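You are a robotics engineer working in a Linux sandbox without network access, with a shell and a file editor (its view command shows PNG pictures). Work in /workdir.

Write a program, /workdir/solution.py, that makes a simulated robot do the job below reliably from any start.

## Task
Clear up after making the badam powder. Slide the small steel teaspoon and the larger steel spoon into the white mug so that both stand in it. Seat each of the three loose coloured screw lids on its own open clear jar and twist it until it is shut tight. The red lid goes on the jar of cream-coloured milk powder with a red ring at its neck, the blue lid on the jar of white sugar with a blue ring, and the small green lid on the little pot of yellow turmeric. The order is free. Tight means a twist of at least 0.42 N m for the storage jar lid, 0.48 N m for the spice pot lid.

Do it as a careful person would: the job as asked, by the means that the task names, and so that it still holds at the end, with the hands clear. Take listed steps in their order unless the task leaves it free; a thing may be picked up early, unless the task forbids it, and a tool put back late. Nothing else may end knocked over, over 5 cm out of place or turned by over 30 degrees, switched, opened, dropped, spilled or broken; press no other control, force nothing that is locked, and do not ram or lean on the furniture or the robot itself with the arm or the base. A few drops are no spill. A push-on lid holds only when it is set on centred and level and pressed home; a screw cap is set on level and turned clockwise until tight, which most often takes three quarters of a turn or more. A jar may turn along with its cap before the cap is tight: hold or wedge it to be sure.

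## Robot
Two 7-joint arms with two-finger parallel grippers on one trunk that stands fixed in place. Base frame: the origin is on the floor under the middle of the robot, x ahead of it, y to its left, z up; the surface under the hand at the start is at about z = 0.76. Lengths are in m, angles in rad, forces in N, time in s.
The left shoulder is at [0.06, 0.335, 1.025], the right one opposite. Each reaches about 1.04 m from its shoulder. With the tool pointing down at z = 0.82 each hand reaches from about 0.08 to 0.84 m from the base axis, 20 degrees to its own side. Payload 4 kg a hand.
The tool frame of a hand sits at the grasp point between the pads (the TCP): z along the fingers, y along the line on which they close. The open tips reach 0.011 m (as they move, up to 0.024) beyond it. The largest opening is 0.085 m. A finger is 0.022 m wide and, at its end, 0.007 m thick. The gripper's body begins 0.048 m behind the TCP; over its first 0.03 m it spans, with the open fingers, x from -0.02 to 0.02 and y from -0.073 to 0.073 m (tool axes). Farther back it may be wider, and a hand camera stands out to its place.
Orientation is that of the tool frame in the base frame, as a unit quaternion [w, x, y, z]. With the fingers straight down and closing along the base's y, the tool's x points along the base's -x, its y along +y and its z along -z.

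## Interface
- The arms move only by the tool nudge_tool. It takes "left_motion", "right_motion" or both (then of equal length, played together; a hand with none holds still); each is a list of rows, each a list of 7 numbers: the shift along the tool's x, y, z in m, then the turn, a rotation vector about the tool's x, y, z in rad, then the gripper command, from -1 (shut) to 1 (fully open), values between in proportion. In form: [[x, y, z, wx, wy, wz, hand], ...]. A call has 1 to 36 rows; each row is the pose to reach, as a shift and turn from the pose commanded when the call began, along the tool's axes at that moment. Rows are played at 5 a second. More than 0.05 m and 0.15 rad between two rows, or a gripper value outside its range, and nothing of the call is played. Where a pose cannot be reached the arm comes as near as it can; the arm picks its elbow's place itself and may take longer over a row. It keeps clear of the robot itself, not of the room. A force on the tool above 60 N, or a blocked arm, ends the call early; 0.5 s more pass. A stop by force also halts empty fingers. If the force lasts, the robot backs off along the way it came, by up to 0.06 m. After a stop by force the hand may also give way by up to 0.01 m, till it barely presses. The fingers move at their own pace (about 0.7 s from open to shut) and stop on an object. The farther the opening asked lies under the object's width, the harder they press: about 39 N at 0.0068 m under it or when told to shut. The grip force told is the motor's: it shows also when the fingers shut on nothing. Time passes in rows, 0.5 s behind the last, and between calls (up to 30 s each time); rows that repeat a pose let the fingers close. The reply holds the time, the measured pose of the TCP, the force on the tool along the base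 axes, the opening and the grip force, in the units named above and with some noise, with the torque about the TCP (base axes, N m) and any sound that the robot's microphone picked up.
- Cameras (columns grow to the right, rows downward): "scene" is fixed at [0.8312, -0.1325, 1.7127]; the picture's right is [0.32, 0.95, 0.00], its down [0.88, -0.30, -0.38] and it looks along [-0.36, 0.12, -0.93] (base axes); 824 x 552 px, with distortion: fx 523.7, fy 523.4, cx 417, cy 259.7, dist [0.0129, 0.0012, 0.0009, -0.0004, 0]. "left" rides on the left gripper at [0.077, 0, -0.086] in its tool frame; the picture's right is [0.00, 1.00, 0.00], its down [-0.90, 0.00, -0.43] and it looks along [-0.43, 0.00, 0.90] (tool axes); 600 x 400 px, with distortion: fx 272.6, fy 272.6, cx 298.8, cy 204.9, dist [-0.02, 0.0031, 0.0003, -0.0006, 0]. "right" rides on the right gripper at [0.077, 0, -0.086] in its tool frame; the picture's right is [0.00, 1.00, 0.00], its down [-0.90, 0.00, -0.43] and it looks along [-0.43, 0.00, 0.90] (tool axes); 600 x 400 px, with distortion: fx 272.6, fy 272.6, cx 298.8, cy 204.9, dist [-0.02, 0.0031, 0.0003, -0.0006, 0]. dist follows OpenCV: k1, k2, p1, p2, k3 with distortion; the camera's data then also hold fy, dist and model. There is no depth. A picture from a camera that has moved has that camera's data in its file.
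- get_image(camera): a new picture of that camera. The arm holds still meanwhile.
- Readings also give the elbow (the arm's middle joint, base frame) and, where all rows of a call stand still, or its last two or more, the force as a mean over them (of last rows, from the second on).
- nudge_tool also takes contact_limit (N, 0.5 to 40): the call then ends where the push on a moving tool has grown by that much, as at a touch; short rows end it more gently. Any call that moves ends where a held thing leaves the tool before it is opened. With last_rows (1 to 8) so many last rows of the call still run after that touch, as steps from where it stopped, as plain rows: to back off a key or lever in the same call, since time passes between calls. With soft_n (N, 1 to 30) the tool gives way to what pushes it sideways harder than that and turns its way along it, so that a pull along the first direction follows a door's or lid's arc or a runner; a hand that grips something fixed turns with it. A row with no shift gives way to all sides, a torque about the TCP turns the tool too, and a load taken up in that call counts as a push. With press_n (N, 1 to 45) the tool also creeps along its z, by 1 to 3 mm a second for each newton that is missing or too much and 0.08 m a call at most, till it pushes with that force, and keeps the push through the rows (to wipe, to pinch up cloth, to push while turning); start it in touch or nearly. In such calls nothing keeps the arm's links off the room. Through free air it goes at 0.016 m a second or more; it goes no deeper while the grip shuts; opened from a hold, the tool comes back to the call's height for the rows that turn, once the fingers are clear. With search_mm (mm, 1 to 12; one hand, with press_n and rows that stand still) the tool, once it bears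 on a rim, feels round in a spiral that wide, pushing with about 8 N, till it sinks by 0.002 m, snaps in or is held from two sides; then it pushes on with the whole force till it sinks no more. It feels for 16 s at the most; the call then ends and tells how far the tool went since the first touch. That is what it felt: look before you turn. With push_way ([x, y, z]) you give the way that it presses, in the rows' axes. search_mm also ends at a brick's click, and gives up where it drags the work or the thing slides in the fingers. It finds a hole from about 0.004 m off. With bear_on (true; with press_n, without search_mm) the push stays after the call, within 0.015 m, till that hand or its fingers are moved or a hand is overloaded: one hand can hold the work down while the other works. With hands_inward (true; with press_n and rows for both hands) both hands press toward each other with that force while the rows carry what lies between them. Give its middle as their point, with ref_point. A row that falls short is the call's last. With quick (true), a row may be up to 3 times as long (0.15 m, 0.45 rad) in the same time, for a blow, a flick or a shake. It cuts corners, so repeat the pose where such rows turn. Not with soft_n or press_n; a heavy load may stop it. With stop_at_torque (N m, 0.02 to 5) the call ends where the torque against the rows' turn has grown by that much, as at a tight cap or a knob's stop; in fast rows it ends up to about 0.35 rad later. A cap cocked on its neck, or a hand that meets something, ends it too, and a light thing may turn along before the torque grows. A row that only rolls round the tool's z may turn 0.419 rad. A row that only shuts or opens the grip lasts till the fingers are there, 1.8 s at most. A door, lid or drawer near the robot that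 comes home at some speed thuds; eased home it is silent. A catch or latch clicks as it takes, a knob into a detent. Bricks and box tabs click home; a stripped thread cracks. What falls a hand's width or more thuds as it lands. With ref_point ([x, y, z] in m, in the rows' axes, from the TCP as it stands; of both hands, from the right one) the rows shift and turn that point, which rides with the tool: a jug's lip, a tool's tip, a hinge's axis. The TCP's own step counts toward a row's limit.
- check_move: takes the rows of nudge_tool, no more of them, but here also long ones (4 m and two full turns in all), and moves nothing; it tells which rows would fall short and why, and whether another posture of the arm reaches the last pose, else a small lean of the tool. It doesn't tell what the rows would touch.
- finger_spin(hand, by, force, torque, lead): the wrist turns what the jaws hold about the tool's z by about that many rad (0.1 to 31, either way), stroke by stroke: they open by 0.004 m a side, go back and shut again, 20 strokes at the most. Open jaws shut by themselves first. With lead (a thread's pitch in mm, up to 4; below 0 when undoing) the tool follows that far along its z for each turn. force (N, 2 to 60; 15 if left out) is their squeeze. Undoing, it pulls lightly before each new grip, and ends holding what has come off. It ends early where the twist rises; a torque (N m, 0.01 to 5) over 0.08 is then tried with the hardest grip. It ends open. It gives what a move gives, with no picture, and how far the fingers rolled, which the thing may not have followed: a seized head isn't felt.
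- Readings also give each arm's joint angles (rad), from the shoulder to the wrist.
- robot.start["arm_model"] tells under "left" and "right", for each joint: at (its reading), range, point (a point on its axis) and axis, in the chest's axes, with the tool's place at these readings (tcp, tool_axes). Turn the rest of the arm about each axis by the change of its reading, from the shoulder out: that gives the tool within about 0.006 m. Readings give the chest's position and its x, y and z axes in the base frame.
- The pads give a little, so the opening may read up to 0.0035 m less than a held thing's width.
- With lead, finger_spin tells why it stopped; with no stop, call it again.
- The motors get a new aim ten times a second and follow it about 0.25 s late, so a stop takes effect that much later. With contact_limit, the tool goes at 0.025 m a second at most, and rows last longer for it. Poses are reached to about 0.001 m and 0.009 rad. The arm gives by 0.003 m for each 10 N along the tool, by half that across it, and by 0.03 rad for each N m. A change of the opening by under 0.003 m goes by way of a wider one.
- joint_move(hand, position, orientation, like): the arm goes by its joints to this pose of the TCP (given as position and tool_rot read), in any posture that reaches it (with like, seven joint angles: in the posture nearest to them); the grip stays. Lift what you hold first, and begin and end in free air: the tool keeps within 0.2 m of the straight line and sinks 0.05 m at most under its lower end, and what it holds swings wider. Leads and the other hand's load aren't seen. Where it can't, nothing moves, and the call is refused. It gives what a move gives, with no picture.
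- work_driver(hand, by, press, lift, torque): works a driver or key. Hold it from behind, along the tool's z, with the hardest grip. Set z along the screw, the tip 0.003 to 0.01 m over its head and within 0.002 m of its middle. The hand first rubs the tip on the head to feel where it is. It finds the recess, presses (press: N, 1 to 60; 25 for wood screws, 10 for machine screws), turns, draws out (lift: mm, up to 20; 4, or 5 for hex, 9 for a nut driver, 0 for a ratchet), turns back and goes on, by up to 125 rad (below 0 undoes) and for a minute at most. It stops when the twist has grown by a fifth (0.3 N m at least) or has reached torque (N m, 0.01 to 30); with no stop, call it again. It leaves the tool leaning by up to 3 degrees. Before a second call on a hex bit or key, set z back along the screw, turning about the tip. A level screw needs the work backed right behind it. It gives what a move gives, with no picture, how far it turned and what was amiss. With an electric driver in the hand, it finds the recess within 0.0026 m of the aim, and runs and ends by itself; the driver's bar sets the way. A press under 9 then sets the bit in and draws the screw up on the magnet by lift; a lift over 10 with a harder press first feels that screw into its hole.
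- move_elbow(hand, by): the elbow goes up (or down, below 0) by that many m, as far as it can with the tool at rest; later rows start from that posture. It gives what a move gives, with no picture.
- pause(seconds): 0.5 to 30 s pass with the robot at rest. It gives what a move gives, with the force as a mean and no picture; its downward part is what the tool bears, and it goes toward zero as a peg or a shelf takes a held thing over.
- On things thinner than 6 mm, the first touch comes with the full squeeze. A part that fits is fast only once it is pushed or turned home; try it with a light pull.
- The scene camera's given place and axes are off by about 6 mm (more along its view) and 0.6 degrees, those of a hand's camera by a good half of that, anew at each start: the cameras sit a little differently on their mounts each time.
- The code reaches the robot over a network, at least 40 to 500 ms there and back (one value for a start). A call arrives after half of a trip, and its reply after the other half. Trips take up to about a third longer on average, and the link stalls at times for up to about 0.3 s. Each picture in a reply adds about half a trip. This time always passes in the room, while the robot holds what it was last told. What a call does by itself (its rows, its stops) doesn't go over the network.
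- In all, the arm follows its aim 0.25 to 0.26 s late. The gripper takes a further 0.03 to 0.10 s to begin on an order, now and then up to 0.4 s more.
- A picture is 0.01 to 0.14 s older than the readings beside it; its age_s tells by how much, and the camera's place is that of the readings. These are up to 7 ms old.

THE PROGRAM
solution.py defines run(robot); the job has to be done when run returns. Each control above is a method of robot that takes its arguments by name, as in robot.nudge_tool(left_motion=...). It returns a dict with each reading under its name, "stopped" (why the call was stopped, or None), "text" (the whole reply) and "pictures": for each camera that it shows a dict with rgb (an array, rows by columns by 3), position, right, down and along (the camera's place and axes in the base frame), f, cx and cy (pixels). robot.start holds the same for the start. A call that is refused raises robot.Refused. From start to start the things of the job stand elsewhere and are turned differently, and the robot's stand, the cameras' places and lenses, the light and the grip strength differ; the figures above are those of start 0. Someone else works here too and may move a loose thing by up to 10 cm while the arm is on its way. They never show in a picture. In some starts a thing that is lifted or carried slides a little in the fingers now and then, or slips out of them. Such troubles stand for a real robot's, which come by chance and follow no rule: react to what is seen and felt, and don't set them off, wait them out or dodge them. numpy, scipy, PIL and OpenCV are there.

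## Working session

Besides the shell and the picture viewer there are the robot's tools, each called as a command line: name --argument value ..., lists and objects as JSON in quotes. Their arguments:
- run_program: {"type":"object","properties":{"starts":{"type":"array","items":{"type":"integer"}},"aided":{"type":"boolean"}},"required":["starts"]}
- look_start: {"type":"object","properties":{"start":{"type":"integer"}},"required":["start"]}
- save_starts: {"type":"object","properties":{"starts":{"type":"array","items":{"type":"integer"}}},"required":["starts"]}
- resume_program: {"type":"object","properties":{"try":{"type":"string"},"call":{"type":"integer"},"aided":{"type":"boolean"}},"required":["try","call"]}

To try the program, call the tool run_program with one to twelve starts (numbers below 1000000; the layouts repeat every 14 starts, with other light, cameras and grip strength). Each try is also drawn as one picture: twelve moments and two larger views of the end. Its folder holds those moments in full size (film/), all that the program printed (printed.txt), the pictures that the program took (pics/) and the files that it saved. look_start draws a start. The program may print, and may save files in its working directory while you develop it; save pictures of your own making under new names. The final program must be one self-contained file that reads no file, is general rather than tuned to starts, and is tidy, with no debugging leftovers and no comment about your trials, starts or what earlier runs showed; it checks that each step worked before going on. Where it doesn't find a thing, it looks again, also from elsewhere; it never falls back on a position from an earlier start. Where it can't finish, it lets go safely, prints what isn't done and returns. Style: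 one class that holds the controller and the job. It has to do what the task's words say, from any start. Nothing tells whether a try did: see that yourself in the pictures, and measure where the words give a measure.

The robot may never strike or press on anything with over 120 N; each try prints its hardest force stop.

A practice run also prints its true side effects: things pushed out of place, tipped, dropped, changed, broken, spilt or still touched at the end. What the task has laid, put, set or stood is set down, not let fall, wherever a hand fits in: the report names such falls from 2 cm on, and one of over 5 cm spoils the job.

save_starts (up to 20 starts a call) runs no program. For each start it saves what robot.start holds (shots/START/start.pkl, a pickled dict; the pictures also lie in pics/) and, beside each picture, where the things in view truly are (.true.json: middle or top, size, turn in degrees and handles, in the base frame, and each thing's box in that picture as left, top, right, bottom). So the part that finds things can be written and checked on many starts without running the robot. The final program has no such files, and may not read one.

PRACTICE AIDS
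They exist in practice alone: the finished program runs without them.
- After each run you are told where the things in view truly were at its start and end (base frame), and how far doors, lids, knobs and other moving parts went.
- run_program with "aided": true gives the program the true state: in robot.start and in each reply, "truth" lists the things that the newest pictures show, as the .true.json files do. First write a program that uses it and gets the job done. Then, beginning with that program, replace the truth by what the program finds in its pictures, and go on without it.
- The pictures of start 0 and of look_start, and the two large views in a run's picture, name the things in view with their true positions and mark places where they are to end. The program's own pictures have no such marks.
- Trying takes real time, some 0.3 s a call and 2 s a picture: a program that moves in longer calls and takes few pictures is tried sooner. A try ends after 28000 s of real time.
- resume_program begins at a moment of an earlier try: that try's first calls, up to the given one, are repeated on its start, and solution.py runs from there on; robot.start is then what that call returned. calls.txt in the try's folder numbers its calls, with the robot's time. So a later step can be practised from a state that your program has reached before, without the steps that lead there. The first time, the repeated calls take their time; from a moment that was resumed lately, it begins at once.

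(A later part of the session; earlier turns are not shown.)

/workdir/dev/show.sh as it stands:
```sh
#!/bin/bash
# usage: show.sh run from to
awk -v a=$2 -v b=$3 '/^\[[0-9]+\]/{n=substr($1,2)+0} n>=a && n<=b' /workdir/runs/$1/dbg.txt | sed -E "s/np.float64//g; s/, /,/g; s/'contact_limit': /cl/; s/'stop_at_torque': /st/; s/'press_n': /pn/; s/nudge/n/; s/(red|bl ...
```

```bash
cd /workdir && dev/show.sh 021_start4 0 200 | grep -v picture | head -150
```

```text
[1] 6.0 joint r p=[ .3095 -.4531 1.06 ] y=.00 pi=.25 F=[.7,.1,-.2] T=[-.02,-.01,-.03] o=.0853 g=.1 dq=.01
--- teaspoon .02 0 0
[3] 7.3 n l p=[.4149 .1916 .9491] y=-3.14 pi=.00 F=[.6,.0,-.7] T=[.03,.01,.02] o=.0318 g=.0 | teaspoon [.467,.057,.767] y133 t0
[4] 14.2 joint l p=[.5009 .0206 .9499] y=-.82 pi=-.00 F=[.2,-.2,.1] T=[-.04,-.02,.0] o=.0318 g=.1 dq=.01 | teaspoon [.467,.057,.767] y133 t0
[5] 16.4 n l p=[.5014 .0191 .8031] y=-.82 pi=-.00 F=[.2,.0,.0] T=[.03,.0,.0] o=.0318 g=.1 | teaspoon [.467,.057,.767] y133 t0
[6] 18.1 n l p=[.5009 .0191 .7835] y=-.82 pi=-.00 F=[.5,.7,.4] T=[-.01,.01,.02] o=.0318 g=.3 {cl2} | teaspoon [.467,.057,.767] y133 t0 stop
[7] 19.1 n l p=[.5006 .0185 .7843] y=-.82 pi=.00 F=[-.5,-.1,3.2] T=[.0,.01,.0] o=.016 g=.1 | teaspoon [.467,.057,.767] y133 t0
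[8] 2.6 n l p=[.5008 .0184 .7844] y=-.82 pi=.00 F=[.8,-.4,3.6] T=[.03,.02,-.01] o=.011 g=.9 | teaspoon [.467,.057,.767] y133 t0
[9] 21.4 n l p=[.5006 .0183 .7844] y=-.82 pi=.00 F=[-.2,-1.2,4.3] T=[.03,.06,.01] o=.0094 g=17.9 | teaspoon [.466,.056,.767] y132 t0
[10] 22.6 n l p=[.5006 .0185 .7844] y=-.82 pi=.01 F=[-.3,-.8,3.3] T=[-.02,.03,.0] o=.0094 g=19.3 | teaspoon [.466,.056,.767] y132 t1
[11] 23.8 n l p=[.5023 .0214 .7962] y=-.82 pi=.01 F=[.2,.2,-.1] T=[-.02,.01,.0] o=.0094 g=19.4 | teaspoon [.467,.059,.779] y133 t1
[12] 24.6 n l p=[.5015 .0211 .7962] y=-.82 pi=.01 F=[.4,-.1,-.1] T=[-.03,-.02,.02] o=.0094 g=32.9 | teaspoon [.466,.059,.779] y133 t1
[13] 26.0 n l p=[.5015 .0218 .7844] y=-.82 pi=.01 F=[-.8,.3,1.2] T=[-.01,-.03,-.04] o=.0089 g=32.9 {cl2} | teaspoon [.466,.059,.768] y132 t1 stop
[14] 26.8 n l p=[.5015 .0218 .7843] y=-.82 pi=.01 F=[-.1,-1.2,-.5] T=[-.02,-.01,-.01] o=.032 g=.2 | teaspoon [.467,.06,.767] y133 t5
[15] 28.4 n l p=[.502 .0219 .9536] y=-.82 pi=.01 F=[.3,-.1,-.5] T=[.0,-.01,.02] o=.032 g=.0 | teaspoon [.467,.06,.767] y133 t5
--- teaspoon .02 0 .3
[18] 29.4 n l p=[.5022 .0218 .9532] y=-.82 pi=.01 F=[.0,.3,.5] T=[-.01,.01,.0] o=.032 g=.0 | teaspoon [.467,.06,.767] y133 t5
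[19] 31.1 joint l p=[.5008 .0231 .9502] y=-.52 pi=-.00 F=[-.1,.3,.1] T=[-.01,.03,-.05] o=.032 g=.1 dq=.00 | teaspoon [.467,.06,.767] y133 t5
[20] 33.2 n l p=[.5017 .0225 .8021] y=-.52 pi=-.00 F=[-.8,-.9,-.3] T=[.02,-.01,.0] o=.032 g=.1 | teaspoon [.467,.06,.767] y133 t5
[21] 35.0 n l p=[.5016 .0225 .7836] y=-.52 pi=-.00 F=[-.4,.2,.9] T=[-.01,.03,.01] o=.032 g=.0 {cl2} | teaspoon [.467,.06,.767] y133 t5 stop
[22] 36.3 n l p=[.5026 .0222 .7842] y=-.52 pi=.00 F=[-.1,-.6,2.4] T=[-.03,.02,.01] o=.0157 g=.6 | teaspoon [.467,.06,.767] y134 t0
[23] 41.8 n l p=[.5028 .0234 .7841] y=-.52 pi=.00 F=[.1,-1.1,3.2] T=[.03,.02,.02] o=.011 g=.1 | teaspoon [.457,.049,.767] y148 t13
[24] 43.3 n l p=[.5035 .0242 .7844] y=-.52 pi=-.00 F=[-.2,2.2,3.5] T=[.05,-.04,-.01] o=.0092 g=6.4 | teaspoon [.459,.051,.767] y151 t18
[25] 44.1 n l p=[.5034 .024 .7844] y=-.51 pi=-.00 F=[.7,1.6,2.6] T=[.03,-.03,.01] o=.0092 g=2.8 | teaspoon [.458,.05,.767] y151 t18
[26] 45.3 n l p=[.501 .0243 .7966] y=-.52 pi=-.00 F=[.4,.1,-.1] T=[.01,.01,.01] o=.0092 g=21.3 | teaspoon [.456,.051,.779] y151 t18
[27] 46.1 n l p=[.501 .0243 .7962] y=-.52 pi=-.00 F=[.8,.3,.1] T=[-.03,-.01,-.03] o=.0092 g=21.5 | teaspoon [.456,.051,.779] y151 t18
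[28] 47.5 n l p=[.5011 .024 .7841] y=-.52 pi=-.00 F=[-.8,.5,.9] T=[-.01,-.02,-.01] o=.0092 g=2.8 {cl2} | teaspoon [.456,.051,.767] y151 t18 stop
[29] 48.3 n l p=[.5011 .024 .7841] y=-.52 pi=-.00 F=[.2,.1,.2] T=[.0,-.02,-.02] o=.0318 g=.1 | teaspoon [.456,.051,.767] y151 t18
[30] 49.9 n l p=[.4997 .0255 .9501] y=-.52 pi=-.00 F=[-.6,-.8,.3] T=[.02,.03,-.02] o=.0327 g=.0 | teaspoon [.456,.051,.767] y151 t18
--- teaspoon .02 0 -.3
[33] 5.9 n l p=[.4997 .0257 .9501] y=-.52 pi=-.00 F=[.3,-1.2,-.1] T=[.03,-.03,.0] o=.0327 g=.1 | teaspoon [.456,.051,.767] y151 t18
[34] 52.5 joint l p=[.4994 .0269 .9498] y=-.81 pi=.00 F=[-.9,.1,1.5] T=[-.03,-.01,-.01] o=.0327 g=.1 dq=.01 | teaspoon [.456,.051,.767] y151 t18
[35] 54.8 n l p=[.4995 .0248 .8009] y=-.81 pi=-.00 F=[-.1,-.6,.8] T=[.03,-.04,.02] o=.0327 g=.0 | teaspoon [.456,.051,.767] y151 t18
[36] 55.9 n l p=[.5001 .0268 .803 ] y=-.81 pi=-.00 F=[.7,-.4,.5] T=[-.01,-.01,.02] o=.0327 g=.1 | teaspoon [.456,.051,.767] y151 t18
[37] 57.6 n l p=[.4992 .0262 .7835] y=-.81 pi=-.00 F=[-.4,.4,1.4] T=[.03,-.03,.03] o=.0327 g=.0 {cl2} | teaspoon [.456,.051,.767] y151 t18 stop
[38] 58.9 n l p=[.4994 .0259 .784 ] y=-.80 pi=.00 F=[.1,-.6,1.8] T=[-.05,.08,.02] o=.0163 g=.5 | teaspoon [.456,.051,.767] y151 t18
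[39] 59.9 n l p=[.499 .0263 .7841] y=-.80 pi=.00 F=[-1.4,-.8,2.5] T=[-.05,.03,.01] o=.0123 g=.4 | teaspoon [.461,.058,.767] y142 t18
[40] 6.9 n l p=[.4988 .0267 .7844] y=-.80 pi=.00 F=[-.2,-.6,3.1] T=[.02,.03,.03] o=.0086 g=4.4 | teaspoon [.466,.063,.768] y135 t24
[41] 61.9 n l p=[.4989 .0267 .7843] y=-.80 pi=.00 F=[-.9,-.5,2.1] T=[-.01,.02,.01] o=.0086 g=21.8 | teaspoon [.465,.062,.768] y136 t25
[42] 63.0 n l p=[.5011 .0283 .7991] y=-.80 pi=.00 F=[-.1,-.6,-.8] T=[.02,.0,.01] o=.0086 g=22.1 | teaspoon [.467,.064,.782] y136 t25
[43] 63.8 n l p=[.5009 .0282 .7988] y=-.80 pi=.00 F=[-1.0,.5,-.2] T=[.04,.0,-.01] o=.0086 g=21.3 | teaspoon [.467,.064,.782] y136 t25
[44] 65.3 n l p=[.5005 .0288 .7844] y=-.80 pi=.00 F=[.5,-.8,.6] T=[-.03,-.03,-.01] o=.0086 g=21.9 {cl2} | teaspoon [.467,.064,.768] y136 t25 stop
[45] 66.1 n l p=[.5004 .0288 .7843] y=-.80 pi=.00 F=[1.0,.3,-.9] T=[.02,.01,.03] o=.0314 g=.0 | teaspoon [.463,.061,.767] y136 t13
[46] 67.7 n l p=[.5022 .028 .953 ] y=-.81 pi=.00 F=[.2,-.4,-.8] T=[-.01,.02,.02] o=.0314 g=.1 | teaspoon [.463,.061,.767] y136 t13
--- teaspoon .02 -.2 0
[49] 68.7 n l p=[.5026 .0281 .9532] y=-.80 pi=.00 F=[.7,.3,.6] T=[-.01,-.01,.0] o=.0314 g=.1 | teaspoon [.463,.061,.767] y136 t13
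[50] 7.4 joint l p=[.5022 .0225 .9502] y=-.77 pi=-.20 F=[-.2,.4,-.6] T=[.0,.01,.0] o=.0314 g=.1 dq=.03 | teaspoon [.463,.061,.767] y136 t13
[51] 72.6 n l p=[.5024 .0245 .8059] y=-.77 pi=-.20 F=[-.5,-.1,-.7] T=[.0,-.01,.01] o=.0314 g=.1 | teaspoon [.463,.061,.767] y136 t13
[52] 73.8 n l p=[.502 .0235 .8033] y=-.78 pi=-.21 F=[-.5,-.2,.0] T=[.0,.0,.0] o=.0314 g=.0 | teaspoon [.463,.061,.767] y136 t13
[53] 75.5 n l p=[.5015 .023 .7851] y=-.78 pi=-.21 F=[-.2,-.1,1.7] T=[-.03,-.02,-.02] o=.0314 g=.1 {cl2} | teaspoon [.463,.061,.767] y136 t13 stop
[54] 76.3 n l p=[.5016 .0224 .7858] y=-.78 pi=-.20 F=[-.1,-1.4,2.4] T=[-.07,.0,-.02] o=.0162 g=.1 | teaspoon [.463,.061,.767] y136 t13
[55] 77.8 n l p=[.5019 .0244 .7859] y=-.77 pi=-.20 F=[.4,-1.5,3.6] T=[.02,-.05,-.04] o=.0115 g=.1 | teaspoon [.463,.061,.767] y135 t13
[56] 78.6 n l p=[.5018 .0247 .7859] y=-.78 pi=-.20 F=[.2,-.6,3.0] T=[-.02,-.01,.0] o=.0088 g=3.8 | teaspoon [.463,.061,.767] y135 t13
[57] 8.0 n l p=[.5019 .0243 .786 ] y=-.77 pi=-.21 F=[-.6,.0,2.8] T=[.02,.02,.03] o=.0088 g=16.5 | teaspoon [.462,.06,.767] y136 t14
[58] 81.3 n l p=[.5025 .025 .7935] y=-.77 pi=-.20 F=[-.4,-1.0,.0] T=[.04,.03,-.01] o=.0031 g=.1 | teaspoon [.461,.058,.767] y136 t13 STOP stopped in row 3 (left hand): the held thing left the tool; the commanded pose is now the me
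the left hand stopped short: stopped in row 3 (left hand): the held thing left the tool; the commanded pose is now the measured one
[59] 82.1 n l p=[.5025 .0249 .7936] y=-.77 pi=-.20 F=[.0,.5,.5] T=[.0,-.02,.02] o=.032 g=.1 | teaspoon [.461,.058,.767] y136 t13
[60] 83.5 n l p=[.5024 .0238 .9529] y=-.77 pi=-.20 F=[-.7,.1,-.5] T=[.05,.0,.02] o=.032 g=.1 | teaspoon [.461,.058,.767] y136 t13
--- teaspoon .02 .2 0
[63] 84.5 n l p=[.5028 .0237 .9519] y=-.77 pi=-.20 F=[.3,-.4,.2] T=[-.01,.01,-.01] o=.032 g=.1 | teaspoon [.461,.058,.767] y136 t13
[64] 87.1 joint l p=[.4937 .0263 .9495] y=-.77 pi=.20 F=[-.3,-1.2,-.1] T=[.0,.01,-.01] o=.032 g=.2 dq=.01 | teaspoon [.461,.058,.767] y136 t13
[65] 89.3 n l p=[.4933 .0268 .8035] y=-.77 pi=.20 F=[-1.0,.3,-.2] T=[.03,.01,.02] o=.032 g=.0 | teaspoon [.461,.058,.767] y136 t13
[66] 91.0 n l p=[.4934 .0277 .7851] y=-.77 pi=.20 F=[-.2,-.5,.7] T=[-.03,-.01,-.03] o=.032 g=.0 {cl2} | teaspoon [.461,.058,.767] y136 t13 stop
[67] 91.8 n l p=[.4933 .0273 .7859] y=-.77 pi=.20 F=[.6,.7,.2] T=[.01,.02,-.03] o=.0161 g=.2 | teaspoon [.461,.058,.767] y136 t13
[68] 92.8 n l p=[.4933 .0273 .786 ] y=-.77 pi=.20 F=[.2,-.5,-.1] T=[.0,.01,-.03] o=.012 g=.0 | teaspoon [.461,.058,.767] y136 t13
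[69] 93.9 n l p=[.4933 .0273 .786 ] y=-.77 pi=.20 F=[.6,-.2,.0] T=[-.02,.01,.03] o=.0089 g=1.0 | teaspoon [.46,.058,.767] y135 t13
[70] 94.9 n l p=[.494 .0269 .7877] y=-.77 pi=.20 F=[-1.1,.7,2.7] T=[.0,.0,-.03] o=.0034 g=12.0 | teaspoon [.461,.057,.77] y131 t86
[71] 96.1 n l p=[.4934 .0256 .8006] y=-.77 pi=.20 F=[.1,1.3,-.2] T=[-.02,.01,-.04] o=.0034 g=11.3 | teaspoon [.461,.056,.783] y131 t86
[72] 101.7 n l p=[.4936 .0256 .8005] y=-.77 pi=.20 F=[.1,1.1,-.9] T=[-.04,.01,.01] o=.0034 g=11.1 | teaspoon [.461,.056,.783] y130 t86
[73] 103.2 n l p=[.494 .0248 .7876] y=-.77 pi=.20 F=[.0,.9,.6] T=[-.02,-.04,-.01] o=.0034 g=11.3 {cl2} | teaspoon [.462,.056,.77] y130 t85 stop
[74] 104.0 n l p=[.4939 .0249 .7876] y=-.77 pi=.20 F=[.5,-.1,-.4] T=[.03,.0,.01] o=.0317 g=.0 | teaspoon [.47,.063,.767] y124 t13
[75] 105.7 n l p=[.4945 .0264 .9508] y=-.77 pi=.20 F=[-.1,.2,-.1] T=[.0,.0,-.01] o=.0317 g=.0 | teaspoon [.47,.063,.767] y124 t13
--- teaspoon .02 -.2 .2
[78] 106.7 n l p=[.4945 .0264 .9508] y=-.77 pi=.20 F=[-.4,-.2,-.9] T=[-.02,.02,.03] o=.0317 g=.0 | teaspoon [.47,.063,.767] y124 t13
[79] 109.4 joint l p=[.5007 .0186 .9504] y=-.78 pi=-.20 F=[-1.6,.3,.0] T=[-.02,.02,-.01] o=.0317 g=.0 dq=.02 | teaspoon [.47,.063,.767] y124 t13
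[80] 111.6 n l p=[.5015 .0152 .8048] y=-.78 pi=-.20 F=[.4,-.2,-.7] T=[-.03,-.01,-.01] o=.0317 g=.1 | teaspoon [.47,.063,.767] y124 t13
[81] 112.7 n l p=[.5012 .0189 .8042] y=-.78 pi=-.20 F=[-1.1,.3,.0] T=[-.02,-.02,.01] o=.0317 g=.1 | teaspoon [.47,.063,.767] y124 t13
[82] 114.5 n l p=[.5011 .0187 .7851] y=-.78 pi=-.20 F=[-.2,.5,.7] T=[.01,-.02,.01] o=.0317 g=.0 {cl2} | teaspoon [.47,.063,.767] y124 t13 stop
[83] 115.8 n l p=[.5019 .0197 .786 ] y=-.78 pi=-.20 F=[.7,.9,3.6] T=[.0,.0,.0] o=.0162 g=.1 | teaspoon [.47,.063,.767] y124 t13
[84] 117.0 n l p=[.5008 .0193 .786 ] y=-.78 pi=-.20 F=[-.7,-2.2,2.2] T=[-.05,.04,.01] o=.0119 g=.5 | teaspoon [.469,.062,.767] y125 t13
[85] 118.0 n l p=[.5008 .0194 .786 ] y=-.78 pi=-.20 F=[-1.1,-.7,5.4] T=[-.01,.04,-.01] o=.0093 g=4.6 | teaspoon [.46,.055,.767] y137 t10
[86] 119.0 n l p=[.5009 .0195 .786 ] y=-.78 pi=-.20 F=[-.5,-1.5,2.7] T=[-.02,.0,-.01] o=.0093 g=19.5 | teaspoon [.46,.055,.767] y137 t10
[87] 12.4 n l p=[.4999 .0213 .7987] y=-.77 pi=-.20 F=[.0,.3,-.7] T=[.01,-.01,-.01] o=.0041 g=.1 | teaspoon [.469,.066,.767] y135 t18 STOP stopped in row 3 (left hand): the held thing left the tool; the commanded pose is now the me
the left hand stopped short: stopped in row 3 (left hand): the held thing left the tool; the commanded pose is now the measured one
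[88] 121.7 n l p=[.4999 .0213 .7987] y=-.77 pi=-.20 F=[.5,.0,.0] T=[-.01,.0,.01] o=.032 g=.0 | teaspoon [.469,.066,.767] y135 t18
[89] 123.9 n l p=[.4984 .0198 .9473] y=-.77 pi=-.20 F=[.1,-.1,-.6] T=[-.02,.0,.01] o=.032 g=.1 | teaspoon [.469,.066,.767] y135 t18
--- teaspoon .02 .2 -.4
[92] 125.6 n l p=[.4983 .0198 .9482] y=-.77 pi=-.20 F=[-.9,-.2,.7] T=[.01,.0,-.01] o=.032 g=.0 | teaspoon [.469,.066,.767] y135 t18
[93] 128.2 joint l p=[.5026 .035 .95 ] y=-1.18 pi=.20 F=[-.5,.5,.4] T=[-.04,.01,.0] o=.032 g=.1 dq=.03 | teaspoon [.469,.066,.767] y135 t18
[94] 13.3 n l p=[.5039 .036 .804 ] y=-1.19 pi=.20 F=[.0,.7,.6] T=[-.01,.0,.02] o=.032 g=.1 | teaspoon [.469,.066,.767] y135 t18
[95] 131.5 n l p=[.5032 .0348 .804 ] y=-1.19 pi=.20 F=[-.2,-1.0,-.4] T=[-.02,-.01,.02] o=.032 g=.0 | teaspoon [.469,.066,.767] y135 t18
[96] 133.2 n l p=[.5032 .0351 .785 ] y=-1.18 pi=.20 F=[-.9,-.2,.8] T=[.03,.01,.04] o=.032 g=.1 {cl2} | teaspoon [.469,.066,.767] y135 t18 stop
[97] 134.0 n l p=[.5033 .0351 .786 ] y=-1.19 pi=.20 F=[1.1,.2,2.7] T=[.01,-.03,-.01] o=.0155 g=.1 | teaspoon [.47,.067,.767] y137 t18
[98] 135.3 n l p=[.5016 .0344 .7859] y=-1.19 pi=.20 F=[-.8,.2,3.2] T=[.01,.03,.0] o=.0121 g=.9 | teaspoon [.47,.067,.767] y137 t18
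[99] 14.8 n l p=[.5021 .0345 .7859] y=-1.19 pi=.20 F=[.1,-.7,2.6] T=[.06,.02,.0] o=.0079 g=.1 | teaspoon [.478,.074,.768] y126 t38
[100] 141.8 n l p=[.5033 .0344 .7858] y=-1.19 pi=.20 F=[-.1,.1,2.7] T=[-.02,.01,.03] o=.003 g=14.8 | teaspoon [.487,.079,.77] y116 t90
[101] 143.0 n l p=[.5014 .0332 .7992] y=-1.19 pi=.20 F=[-.3,-.1,.3] T=[.0,.02,.0] o=.003 g=14.8 | teaspoon [.485,.078,.784] y116 t89
[102] 148.6 n l p=[.5016 .0334 .7993] y=-1.19 pi=.20 F=[.4,-.1,-.6] T=[-.04,-.03,.02] o=.003 g=15.1 | teaspoon [.486,.078,.784] y116 t89
[103] 15.1 n l p=[.5018 .0336 .786 ] y=-1.19 pi=.20 F=[-.7,.3,.9] T=[-.05,.0,-.01] o=.003 g=14.4 {cl2} | teaspoon [.486,.078,.771] y116 t89 stop
[104] 151.1 n l p=[.5019 .0336 .7871] y=-1.19 pi=.20 F=[-.8,-.2,.9] T=[-.01,.0,.0] o=.0322 g=.2 | teaspoon [.473,.072,.767] y120 t13
[105] 152.7 n l p=[.501 .0348 .9525] y=-1.19 pi=.20 F=[-.2,.5,-1.0] T=[-.02,-.02,.02] o=.0322 g=.2 | teaspoon [.473,.072,.767] y120 t13
--- teaspoon .035 0 .6
[108] 153.7 n l p=[.5011 .0346 .9519] y=-1.19 pi=.20 F=[-.7,-.2,-.2] T=[.02,-.03,.01] o=.0322 g=.1 | teaspoon [.473,.072,.767] y120 t13
[109] 156.8 joint l p=[.4906 .0412 .9499] y=-.45 pi=.00 F=[.5,-.3,-.8] T=[.03,.03,.0] o=.0322 g=.1 dq=.01 | teaspoon [.473,.072,.767] y120 t13
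[110] 159.0 n l p=[.4897 .0438 .8022] y=-.45 pi=.00 F=[1.2,-.2,.4] T=[-.03,.03,-.02] o=.0322 g=.2 | teaspoon [.473,.072,.767] y120 t13
[111] 16.2 n l p=[.4913 .0401 .803 ] y=-.45 pi=.00 F=[-.3,.1,.4] T=[-.02,-.01,-.02] o=.0322 g=.1 | teaspoon [.473,.072,.767] y120 t13
[112] 161.4 n l p=[.4906 .0417 .8021] y=-.45 pi=-.00 F=[.9,-.5,-.1] T=[-.01,-.04,-.01] o=.0322 g=.0 | teaspoon [.473,.072,.767] y120 t13
[113] 163.2 n l p=[.49 .0413 .7836] y=-.45 pi=-.01 F=[-.2,.4,.2] T=[.03,.01,.02] o=.0322 g=.3 {cl2} | teaspoon [.473,.072,.767] y120 t13 stop
[114] 164.4 n l p=[.4902 .0412 .7846] y=-.45 pi=-.00 F=[-.8,.4,.4] T=[.0,.03,.01] o=.016 g=.1 | teaspoon [.467,.068,.768] y127 t34
[115] 166.1 n l p=[.4903 .0413 .7846] y=-.45 pi=-.01 F=[-.1,-.3,.5] T=[-.03,.01,.01] o=.0113 g=.1 | teaspoon [.462,.064,.768] y138 t33
[116] 167.1 n l p=[.4903 .0413 .7847] y=-.45 pi=-.01 F=[-.2,-.2,.5] T=[.01,.02,.02] o=.0067 g=.7 | teaspoon [.459,.06,.769] y145 t45
[117] 168.1 n l p=[.4903 .0412 .7848] y=-.45 pi=-.01 F=[-.2,-.4,.5] T=[-.03,-.02,-.04] o=.0025 g=21.4 | teaspoon [.459,.059,.77] y144 t87
[118] 169.3 n l p=[.4901 .0407 .7985] y=-.45 pi=.00 F=[.2,-.9,-.8] T=[-.01,.0,.02] o=.0025 g=21.0 | teaspoon [.459,.059,.784] y144 t87
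[119] 17.1 n l p=[.4901 .0407 .798 ] y=-.45 pi=-.00 F=[.2,-.7,.0] T=[-.01,.0,.0] o=.0025 g=21.4 | teaspoon [.459,.059,.783] y144 t87
[120] 171.5 n l p=[.4892 .0414 .7847] y=-.45 pi=-.00 F=[1.0,-.5,-.2] T=[.03,-.02,.01] o=.0025 g=21.6 {cl2} | teaspoon [.458,.059,.77] y144 t87 stop
[121] 172.8 n l p=[.4899 .0423 .7837] y=-.45 pi=-.00 F=[-.2,.3,.0] T=[-.02,-.03,-.02] o=.0318 g=.0 | teaspoon [.464,.068,.767] y136 t13
[122] 174.4 n l p=[.4882 .0398 .9498] y=-.45 pi=.00 F=[-.5,1.3,-.6] T=[.0,.01,-.01] o=.0318 g=.1 | teaspoon [.464,.068,.767] y136 t13
--- teaspoon .02 0 -.6
[125] 175.4 n l p=[.4882 .0395 .949 ] y=-.45 pi=-.00 F=[-.4,.2,-.3] T=[-.03,.02,-.01] o=.0318 g=.0 | teaspoon [.464,.068,.767] y136 t13
[126] 178.8 joint l p=[.5001 .0334 .9493] y=-1.37 pi=-.00 F=[.5,.6,.2] T=[.02,.0,.01] o=.0318 g=.1 dq=.04 | teaspoon [.464,.068,.767] y136 t13
[127] 181.0 n l p=[.4992 .0339 .8009] y=-1.37 pi=-.00 F=[.2,.7,1.1] T=[.01,-.01,.03] o=.0318 g=.0 | teaspoon [.464,.068,.767] y136 t13
[128] 182.2 n l p=[.5015 .0329 .8038] y=-1.37 pi=.01 F=[-.1,.3,.6] T=[.0,-.01,-.04] o=.0318 g=.1 | teaspoon [.464,.068,.767] y136 t13
[129] 183.3 n l p=[.5 .0326 .8033] y=-1.37 pi=-.00 F=[-.6,-.4,.4] T=[-.01,.01,-.01] o=.0318 g=.1 | teaspoon [.464,.068,.767] y136 t13
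[130] 185.2 n l p=[.5011 .0339 .7833] y=-1.37 pi=-.00 F=[.2,-.1,1.2] T=[.01,.05,-.01] o=.0318 g=.1 {cl2} | teaspoon [.464,.068,.767] y136 t13 stop
[131] 186.3 n l p=[.4997 .0333 .7841] y=-1.37 pi=-.00 F=[-.7,-.4,-.4] T=[.01,.01,.01] o=.0159 g=.0 | teaspoon [.481,.081,.767] y111 t13
[132] 187.1 n l p=[.4996 .0333 .7841] y=-1.37 pi=-.00 F=[.0,-.4,.1] T=[-.01,.02,.03] o=.0119 g=.2 | teaspoon [.482,.081,.767] y109 t13
[133] 188.1 n l p=[.5009 .0334 .7845] y=-1.37 pi=-.00 F=[.7,1.0,3.1] T=[-.01,-.01,-.01] o=.0091 g=5.5 | teaspoon [.49,.083,.767] y100 t14
[134] 189.1 n l p=[.5011 .0332 .785 ] y=-1.37 pi=.00 F=[1.6,.5,2.6] T=[-.04,.01,.01] o=.0091 g=2.7 | teaspoon [.491,.083,.769] y99 t17
[135] 19.2 n l p=[.4974 .031 .7977] y=-1.36 pi=.00 F=[.0,.4,-.4] T=[-.05,.01,.01] o=.0029 g=11.6 | teaspoon [.485,.081,.779] y98 t83
[136] 195.8 n l p=[.4976 .031 .7975] y=-1.36 pi=-.00 F=[-.2,-.1,.0] T=[.01,-.02,.04] o=.0029 g=11.0 | teaspoon [.485,.081,.778] y98 t83
[137] 197.1 n l p=[.4976 .0319 .7893] y=-1.36 pi=-.00 F=[-1.1,.6,.0] T=[.03,.01,.0] o=.0037 g=11.0 {cl2} | teaspoon [.485,.082,.77] y98 t82 stop
[138] 198.4 n l p=[.4977 .0318 .7893] y=-1.36 pi=-.00 F=[-.4,-.7,-.4] T=[.0,.0,-.04] o=.0319 g=.1 | teaspoon [.499,.083,.767] y95 t18
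[139] 20.1 n l p=[.4997 .031 .955 ] y=-1.36 pi=-.00 F=[.1,.1,-.7] T=[.01,.01,.02] o=.0319 g=.0 | teaspoon [.499,.083,.767] y95 t18
--- spoon .045 0 .6
[142] 201.1 n l p=[.4995 .0308 .9545] y=-1.36 pi=-.00 F=[.4,.3,-.5] T=[-.02,.02,.0] o=.0319 g=.0 | spoon [.501,.155,.769] y-5 t4
[143] 206.1 joint l p=[.4519 .1592 .9501] y=-2.63 pi=-.00 F=[-.4,.0,-.4] T=[.0,.0,-.01] o=.0319 g=.1 dq=.03 | spoon [.501,.155,.769] y-5 t4
[144] 208.3 n l p=[.4481 .1604 .8013] y=-2.63 pi=.00 F=[.0,-.2,-.2] T=[-.03,.03,.0] o=.0319 g=.1 | spoon [.501,.155,.769] y-5 t4
[145] 209.4 n l p=[.4528 .1584 .8035] y=-2.63 pi=.00 F=[-.1,-.4,-.9] T=[.01,-.01,.04] o=.0319 g=.2 | spoon [.501,.155,.769] y-5 t4
[146] 211.1 n l p=[.4522 .1578 .784 ] y=-2.63 pi=.00 F=[-.4,-.2,-.2] T=[.02,-.02,.01] o=.0319 g=.1 {cl2} | spoon [.501,.157,.769] y-4 t14 stop
[147] 212.4 n l p=[.4528 .1567 .785 ] y=-2.63 pi=.00 F=[-.4,-.8,.0] T=[.03,.03,.01] o=.02 g=.6 | spoon [.502,.161,.77] y2 t25
[148] 213.4 n l p=[.4528 .1567 .7853] y=-2.63 pi=.00 F=[-.2,-.5,.9] T=[.0,.0,-.04] o=.0157 g=.8 | spoon [.502,.165,.771] y7 t39
[149] 214.4 n l p=[.4529 .1566 .7854] y=-2.63 pi=.00 F=[.9,-1.4,.6] T=[.04,.0,-.02] o=.0121 g=.4 | spoon [.501,.172,.771] y15 t42
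[150] 215.4 n l p=[.4528 .1567 .7845] y=-2.63 pi=.00 F=[.0,-.1,.8] T=[.02,-.02,-.02] o=.0074 g=1.1 | spoon [.499,.176,.773] y19 t58
[151] 216.6 n l p=[.4534 .1584 .7979] y=-2.64 pi=-.00 F=[.3,-.6,-.9] T=[-.02,-.02,.0] o=.0074 g=.0 | spoon [.5,.175,.769] y15 t14
[152] 217.5 n l p=[.4538 .1586 .7984] y=-2.63 pi=-.00 F=[.9,-.4,-.4] T=[.0,-.02,.0] o=.0001 g=26.7 | spoon [.5,.175,.769] y15 t14
[153] 218.8 n l p=[.4539 .1591 .7917] y=-2.63 pi=-.00 F=[-.5,.9,1.1] T=[.0,.03,.01] o=.0001 g=26.6 {cl2} | spoon [.501,.174,.769] y15 t4 stop
[154] 22.0 n l p=[.4541 .1594 .792 ] y=-2.63 pi=-.00 F=[-.5,.0,.3] T=[.0,-.03,.01] o=.0321 g=.0 | spoon [.502,.171,.769] y15 t17
[155] 221.4 n l p=[.454 .1564 .9468] y=-2.63 pi=-.00 F=[.0,.5,-.4] T=[.0,.02,.0] o=.0321 g=.0 | spoon [.502,.171,.769] y15 t17
--- spoon .045 .2 -.6
[158] 222.4 n l p=[.4542 .1563 .9465] y=-2.63 pi=-.00 F=[.7,.2,.1] T=[-.02,-.01,-.01] o=.0321 g=.1 | spoon [.502,.171,.769] y15 t17
```

```bash
cd /workdir && wc -l src/*.py && cat src/a_head.py src/a_vision.py
```

```text
  101 src/a_head.py
  219 src/a_vision.py
  283 src/b_motion.py
  158 src/c_see.py
  442 src/d_job.py
 1203 total
"""Stand two spoons in a mug and screw three lids tight on their jars.

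A tool pose is five numbers: x, y, z, yaw, pitch. The fingers always close
along a level line. At pitch 0 they point down, with the camera on the side
that yaw names; a growing pitch swings them toward that side, camera on top.
"""
import itertools
from types import SimpleNamespace as Record

import cv2
import numpy as np
from scipy import ndimage
from scipy.optimize import least_squares
from scipy.spatial.distance import cdist
from scipy.spatial.transform import Rotation

TABLE = 0.76          # height of the table top
TRANSIT = 0.99        # lowest tool height for moves by the joints
CARRY = 0.163         # height of a carried lid's top above the table
FULL_OPEN = 0.085
SHUT = 0.0
GIVE = 0.0012         # how far two hands give, together, for each newton between them
UP = np.array([0.0, 0.0, 1.0])
OTHER = {"left": "right", "right": "left"}

# Sizes of the things; heights are above the table.
LID_HEIGHT = 0.015
SEATED = 0.0068       # top of a lid above the rim, seated but not yet turned
STORAGE_JAR = Record(radius=0.045, rim=0.123, ring=0.107, ring_radius=0.039, lid_radius=0.0405,
                     opening=FULL_OPEN, tilt=0.22, hold_height=0.082, hold_pitch=1.47, hold_short=0.014,
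                     wedged=True, tight=0.42)
SPICE_POT = Record(radius=0.028, rim=0.088, ring=0.072, ring_radius=0.0238, lid_radius=0.025,
                   opening=0.068, tilt=0.3, hold_height=0.045, hold_pitch=1.42, hold_short=0.010,
                   wedged=False, tight=0.48)
JARS = {"red": STORAGE_JAR, "blue": STORAGE_JAR, "green": SPICE_POT}
MUG = Record(radius=0.039, rim=0.095, floor=0.007, handle_reach=0.078, handle_top=0.088)
SPOONS = {"teaspoon": Record(length=0.14, width=0.029, grips=(0.02, 0.016), side=-0.012),
          "spoon": Record(length=0.189, width=0.039, grips=(0.045, 0.035, 0.055), side=0.009)}
SPOON_OPENING = 0.032
WORKSPACE = Record(middle=np.array([0.68, 0.05]), reach=0.45)
NEARBY = 0.13         # how far round its last place a thing is looked for first
MOVED = 0.012         # a thing found this far from where it was planned for needs a new plan


def wrap(angle):
    return (angle + np.pi) % (2 * np.pi) - np.pi


def level(yaw):
    """Level unit vector toward yaw."""
    return np.array([np.cos(yaw), np.sin(yaw), 0.0])


def attitude(yaw, pitch):
    """Tool axes as the columns of a matrix; takes arrays too."""
    cy, sy, cp, sp = np.cos(yaw), np.sin(yaw), np.cos(pitch), np.sin(pitch)
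    x = np.stack([cy * cp, sy * cp, sp], -1)
    y = np.stack([sy, -cy, 0 * cy], -1)
    z = np.stack([cy * sp, sy * sp, -cp], -1)
    return np.stack([x, y, z], -1)


def pose_for(point, yaw, pitch, on_tool=(0.0, 0.0, 0.0)):
    """The pose that brings a point given in tool axes to a point in the room."""
    return np.r_[point - attitude(yaw, pitch) @ on_tool, yaw, pitch]


def shifted(pose, by):
    return pose + np.r_[by, 0.0, 0.0]


def at_height(pose, z):
    return shifted(pose, UP * (z - pose[2]))


def fingertip(opening):
    """How far the fingertips reach beyond the tool's point at an opening."""
    return 0.024 - 0.013 * (opening / FULL_OPEN) ** 2.3


def pinch_pose(point, yaw, pitch, opening):
    """The pose with the lowest edge of the fingertips at the height of a point."""
    return pose_for(point + UP * 0.011 * abs(np.sin(pitch)), yaw, pitch, (0, 0, fingertip(opening)))


def hand_shape(opening, load=()):
    """The hand and its load as balls in tool axes: x, y, z, radius, and 1 if it is meant to touch."""
    half, tip, shut = opening / 2, fingertip(opening), 1 - opening / FULL_OPEN
    joint = np.array([half + 0.026, tip - 0.051])
    knuckle = np.array([0.063 - 0.008 * shut ** 2, -0.087 + 0.024 * shut])
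    finger = [(0.0075, half + 0.0035, tip - 0.0035, 0.0035, 1), (0.005, half + 0.008, tip - 0.028, 0.008, 1),
              (0.009, *joint, 0.009, 0), (0.008, *(joint + knuckle) / 2, 0.01, 0), (0.008, *knuckle, 0.011, 0)]
    fingers = [(x * a, y * b, *rest) for x, y, *rest in finger for a in (-1, 1) for b in (-1, 1)]
    body = [(0, 0, -0.088, 0.036), (0, 0, -0.12, 0.039), (0, 0, -0.155, 0.039), (0, 0, -0.19, 0.04),
            (0, 0, -0.23, 0.042), (0, 0, -0.27, 0.05), (0, 0, -0.31, 0.055)]
    plug = [(-0.04, y, z, 0.014) for y in (-0.006, 0.006) for z in (-0.096, -0.111)]
    camera = [(0.084, 0, -0.1, 0.021), (0.055, 0, -0.108, 0.02)]
    camera += [(0.062, y, -0.155, 0.024) for y in (-0.027, 0, 0.027)]
    return np.array(fingers + [(*ball, 0) for ball in body + plug + camera] + [(*ball, 1) for ball in load])



def project(view, points):
    """Column and row at which a view shows points; far outside the picture for those behind it."""
    x, y, z = np.moveaxis((points - view.position) @ view.axes, -1, 0)
    x, y = np.clip([x, y] / np.maximum(z, 1e-6), -2, 2)
    k1, k2, p1, p2, k3 = view.dist
    r2 = x * x + y * y
    stretch = 1 + r2 * (k1 + r2 * (k2 + r2 * k3))
    return (view.f * (x * stretch + 2 * p1 * x * y + p2 * (r2 + 2 * x * x)) + view.cx,
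            view.fy * (y * stretch + 2 * p2 * x * y + p1 * (r2 + 2 * y * y)) + view.cy)


def colours_at(view, points):
    """Colours that a view shows at a grid of points; NaN outside the picture."""
    columns, rows = np.float32(project(view, points))
    return cv2.remap(view.rgb, columns, rows, cv2.INTER_LINEAR, borderValue=(np.nan,) * 3)


def remounted(view, error):
    """The view of a camera that sits shifted and turned by error, six numbers in its own axes."""
    return Record(**{**vars(view), "position": view.position + view.axes @ error[:3],
                     "axes": view.axes @ Rotation.from_rotvec(error[3:]).as_matrix()})


def tint(rgb, colour):
    """How strongly pixels show a colour, whatever white glare lies on them."""
    r, g, b = np.moveaxis(rgb, -1, 0)
    if colour == "red":
        return r - g - 0.7 * np.abs(g - b)
    if colour == "blue":
        return b - r + 0.3 * (g - r)
    if colour == "green":
        return 2 * g - r - b - np.abs(r - b) / 2
    return np.minimum(np.minimum(r, g), b)


def flatten(view, middle, height, reach, cell):
    """A map of the plane at a height round a point, rows along x, and the place of its first cell."""
    steps = np.arange(-reach, reach + cell / 2, cell)
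    grid = np.stack(np.meshgrid(middle[0] + steps, middle[1] + steps, [TABLE + height], indexing="ij"), -1)[:, :, 0]
    return colours_at(view, grid), grid[0, 0, :2]


def slid(image, by):
    """An image with each cell taken from a fraction of cells farther on."""
    return cv2.warpAffine(image, np.float32([[1, 0, -by[1]], [0, 1, -by[0]]]), image.shape[1::-1],
                          borderValue=(np.nan,) * 3)


def pile(maps, offsets):
    """Mean of maps, each taken from a whole number of cells farther on."""
    total = np.zeros_like(maps[0])
    rows, columns = total.shape
    for image, (i, j) in zip(maps, np.rint(offsets).astype(int)):
        total[max(0, -i):rows - max(0, i), max(0, -j):columns - max(0, j)] += \
            image[max(0, i):rows + min(0, i), max(0, j):columns + min(0, j)]
    return total / len(maps)


def peak(score, origin, cell):
    """The highest score in a map and its place."""
    index = np.unravel_index(np.argmax(score), score.shape)
    return score[index], origin + cell * np.array(index)


def match_circle(view, circle, middle, reach):
    """Score from 0 to 1 and place of the best match for a coloured disc or ring within reach of a point."""
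    cell, gap = 0.002, 2.2
    rgb, origin = flatten(view, middle, circle.height, reach + circle.radius + 0.008, cell)
    strength = ndimage.gaussian_filter(tint(rgb, circle.colour), 0.6)
    normals = [level(angle)[:2] for angle in np.arange(36) * np.pi / 18]
    answers = []
    for normal in normals:
        inside, outside = slid(strength, -gap * normal), slid(strength, gap * normal)
        if circle.kind == "disc":
            answer = np.minimum(inside - outside, inside - 10) / 40
        elif circle.kind == "ring":
            answer = np.minimum(strength - np.maximum(inside, outside), strength + 3) / 16
        else:
            answer = np.minimum(strength - (inside + outside) / 2, 2 * (strength - inside) + 4) / 14
        answers.append(np.nan_to_num(np.clip(answer, -0.3, 1)))
    return peak(pile(answers, np.array(normals) * circle.radius / cell), origin, cell)


def spoon_pattern(length):
    """For a spoon's handle and for its bowl, which lies toward x: the outline as points with outward
    directions, the points where steel glints, and the points just outside where the table is calm."""
    sides = np.array([(x, side * (0.0225 - 0.016 * x), side * np.pi / 2)
                      for x in np.linspace(-0.47, 0.16, 12) for side in (-1, 1)])
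    bowl = np.array([(0.345 + 0.158 * np.cos(a), 0.104 * np.sin(a), np.arctan2(0.158 * np.sin(a), 0.104 * np.cos(a)))
                     for a in np.linspace(-2.75, 2.75, 20)])
    sides, bowl = sides * [length, length, 1], bowl * [length, length, 1]
    end = np.array([(-0.485, 0.0), (-0.46, 0.0)]) * length
    beyond = np.array([(-length / 2 - gap, 0.0) for gap in (0.008, 0.014, 0.02)])
    hollow = np.array([(0.28, 0.0), (0.35, 0.0), (0.43, 0.0)]) * length
    around = bowl[::2, :2] + 0.008 * np.c_[np.cos(bowl[::2, 2]), np.sin(bowl[::2, 2])]
    return (sides, end, beyond), (bowl, hollow, around)


def match_spoon(view, length, middle, reach, cell, yaws, taken=()):
    """Score, and x, y and yaw, of the best match for a spoon within reach of a point but off the places taken."""
    rgb, origin = flatten(view, middle, 0.055 * length, reach + 0.5 * length + 0.025, cell)
    rgb = ndimage.gaussian_filter(rgb, (0.6, 0.6, 0))
    warmth = ndimage.gaussian_filter((rgb[..., 0] - rgb[..., 1]) / (rgb[..., 0] + rgb[..., 1] + 30), 0.001 / cell)
    down, across = np.gradient(np.log(rgb.sum(2) + 90), cell)
    steep, facing = np.hypot(down, across), np.arctan2(across, down)
    busy = ndimage.gaussian_filter(steep, 0.0015 / cell)
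    busy = np.nan_to_num(np.float32(busy / (busy + 25)), nan=0.5)
    answers = []
    for angle in np.arange(24) * np.pi / 12:
        step = level(angle)[:2] * 0.002 / cell
        edge = steep / (steep + 20) * (np.cos(facing - angle) ** 6 - 0.3)
        steel = np.clip((slid(warmth, step) - slid(warmth, -step)) / 0.05, -1, 1)
        answers.append(np.nan_to_num(np.float32(edge + 0.1 * steel)))
    places = origin + cell * np.moveaxis(np.indices(busy.shape), 0, -1)
    free = np.abs(places - middle[:2]).max(2) <= reach
    for place in taken:
        free &= np.linalg.norm(places - place[:2], axis=2) > 0.04
    best = (0.0, None)
    for yaw in yaws:
        turn = np.array([level(yaw)[:2], level(yaw + np.pi / 2)[:2]]) / cell
        product = free
        for outline, glints, calm in spoon_pattern(length):
            edges = [answers[i] for i in np.rint((outline[:, 2] + yaw) * 12 / np.pi).astype(int) % 24]
            product = product * np.maximum(0, pile(edges, outline[:, :2] @ turn)
                                           + 0.3 * pile([busy] * len(glints), glints @ turn)
                                           - 0.4 * pile([busy] * len(calm), calm @ turn))
        score, place = peak(np.sqrt(product), origin, cell)
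        if score >= best[0]:
            best = score, np.r_[place, wrap(yaw)]
    return best


def trace(view, circle, span, middle, axes, radius):
    """Find a circle's outline within span of where it is expected, round middle in the x-y plane of axes.

    Returns rows of a ray in the camera's axes and how far below the circle that bit of outline lies:
    a lid is outlined by its top edge where its wall faces away, and elsewhere by its bottom edge.
    """
    outward = np.array([axes @ level(angle) for angle in np.arange(120) * np.pi / 60])
    drop = LID_HEIGHT * (outward @ (view.position - middle) > radius) * (circle.kind == "disc")
    feet = middle + radius * outward - drop[:, None] * axes[:, 2]
    pixel = np.linalg.norm(middle - view.position) / view.f
    steps = np.arange(-span - 3 * pixel, span + 3 * pixel, pixel / 4)
    rgb = colours_at(view, feet[:, None] + steps[:, None] * outward[:, None])
    strength = tint(rgb, circle.colour)
    if circle.kind == "disc":
        falls = [np.maximum(0, -ndimage.gaussian_filter1d(np.maximum(profile, 0), 3, order=1))
                 for profile in (strength, 300 * strength / (rgb.sum(2) + 40))]
        answer = 4 * np.sqrt(falls[0] * falls[1])
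    else:
        width = 0.0012 / pixel * 4 + 2
        answer = -width ** 2 * ndimage.gaussian_filter1d(strength, width, order=2, truncate=3)
    answer = np.nan_to_num(answer)
    best = answer.argmax(1)
    weight = np.maximum(0, answer - 0.6 * answer.max(1, keepdims=True))
    weight *= np.abs(np.arange(len(steps)) - best[:, None]) < 9
    found = weight @ steps / (weight.sum(1) + 1e-9) - 0.4 * pixel * (circle.kind == "disc")
    clear = (answer.max(1) > 3) & (np.abs(found) < span) & ~np.isnan(strength).any(1)
    return np.c_[(feet + found[:, None] * outward - view.position) @ view.axes, drop][clear]


def misfit(view, outline, middle, axes, radius):
    """How far each traced ray passes outside a circle round middle in the x-y plane of axes."""
    eye, rays = (view.position - middle) @ axes, outline[:, :3] @ view.axes.T @ axes
    hits = eye[:2] - rays[:, :2] * ((eye[2] + outline[:, 3]) / rays[:, 2])[:, None]
    return np.linalg.norm(hits, axis=1) - radius


def best_fit(errors, start):
    """Parameters that make errors, given in metres, small; wild ones count for little."""
    for scale in (0.0015, 0.0004):
        start = least_squares(errors, start, loss="cauchy", f_scale=scale, x_scale=0.001).x
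    return start


def fit_circle(view, circle, shape_of, start, spans):
    """Fit the parameters from which shape_of gives a circle's middle, axes and radius to its outline in a view.

    Returns them with the share of the whole outline that agrees.
    """
    for span in spans:
        outline = trace(view, circle, span, *shape_of(start))
        if len(outline) < 20:
            return start, 0.0
        start = best_fit(lambda guess: misfit(view, outline, *shape_of(guess)), start)
    tolerance = 1.5 * np.linalg.norm(shape_of(start)[0] - view.position) / view.f
    return start, np.sum(np.abs(misfit(view, outline, *shape_of(start))) < tolerance) / 120


def lying(circle):
    """The shape_of for a level circle at its usual height, with x, y and the radius as the parameters."""
    return lambda guess: (np.r_[guess[:2], TABLE + circle.height], np.eye(3), guess[2])


def fit_mount(views, circle, places):
    """A camera's mounting error from views of one lid found at places; also the lid's place and the misfit."""
    fit = np.r_[np.zeros(6), np.mean(places, 0), circle.radius]
    for span in (0.005, 0.002):
        outlines = [trace(remounted(view, fit[:6]), circle, span, *lying(circle)(np.r_[place, fit[8]]))
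                    for view, place in zip(views, places)]

        def errors(guess):
            seen = [misfit(remounted(view, guess[:6]), outline, *lying(circle)(guess[6:]))
                    for view, outline in zip(views, outlines)]
            return np.concatenate(seen + [0.06 * guess[:3], 0.04 * guess[3:6]])

        fit = best_fit(errors, fit)
        places = [fit[6:8]] * len(views)
    return fit[:6], fit[6:8], np.percentile(np.abs(errors(fit)), 80)


def fit_offset(view, seen, true):
    """The least mounting error that explains why a view shows the true points at the seen ones."""
    def errors(guess):
        pixels = np.subtract(project(remounted(view, guess), true), project(view, seen))
        return np.r_[pixels.ravel(), 60 * guess[:3], 40 * guess[3:]]

    return least_squares(errors, np.zeros(6), x_scale=0.001).x
```

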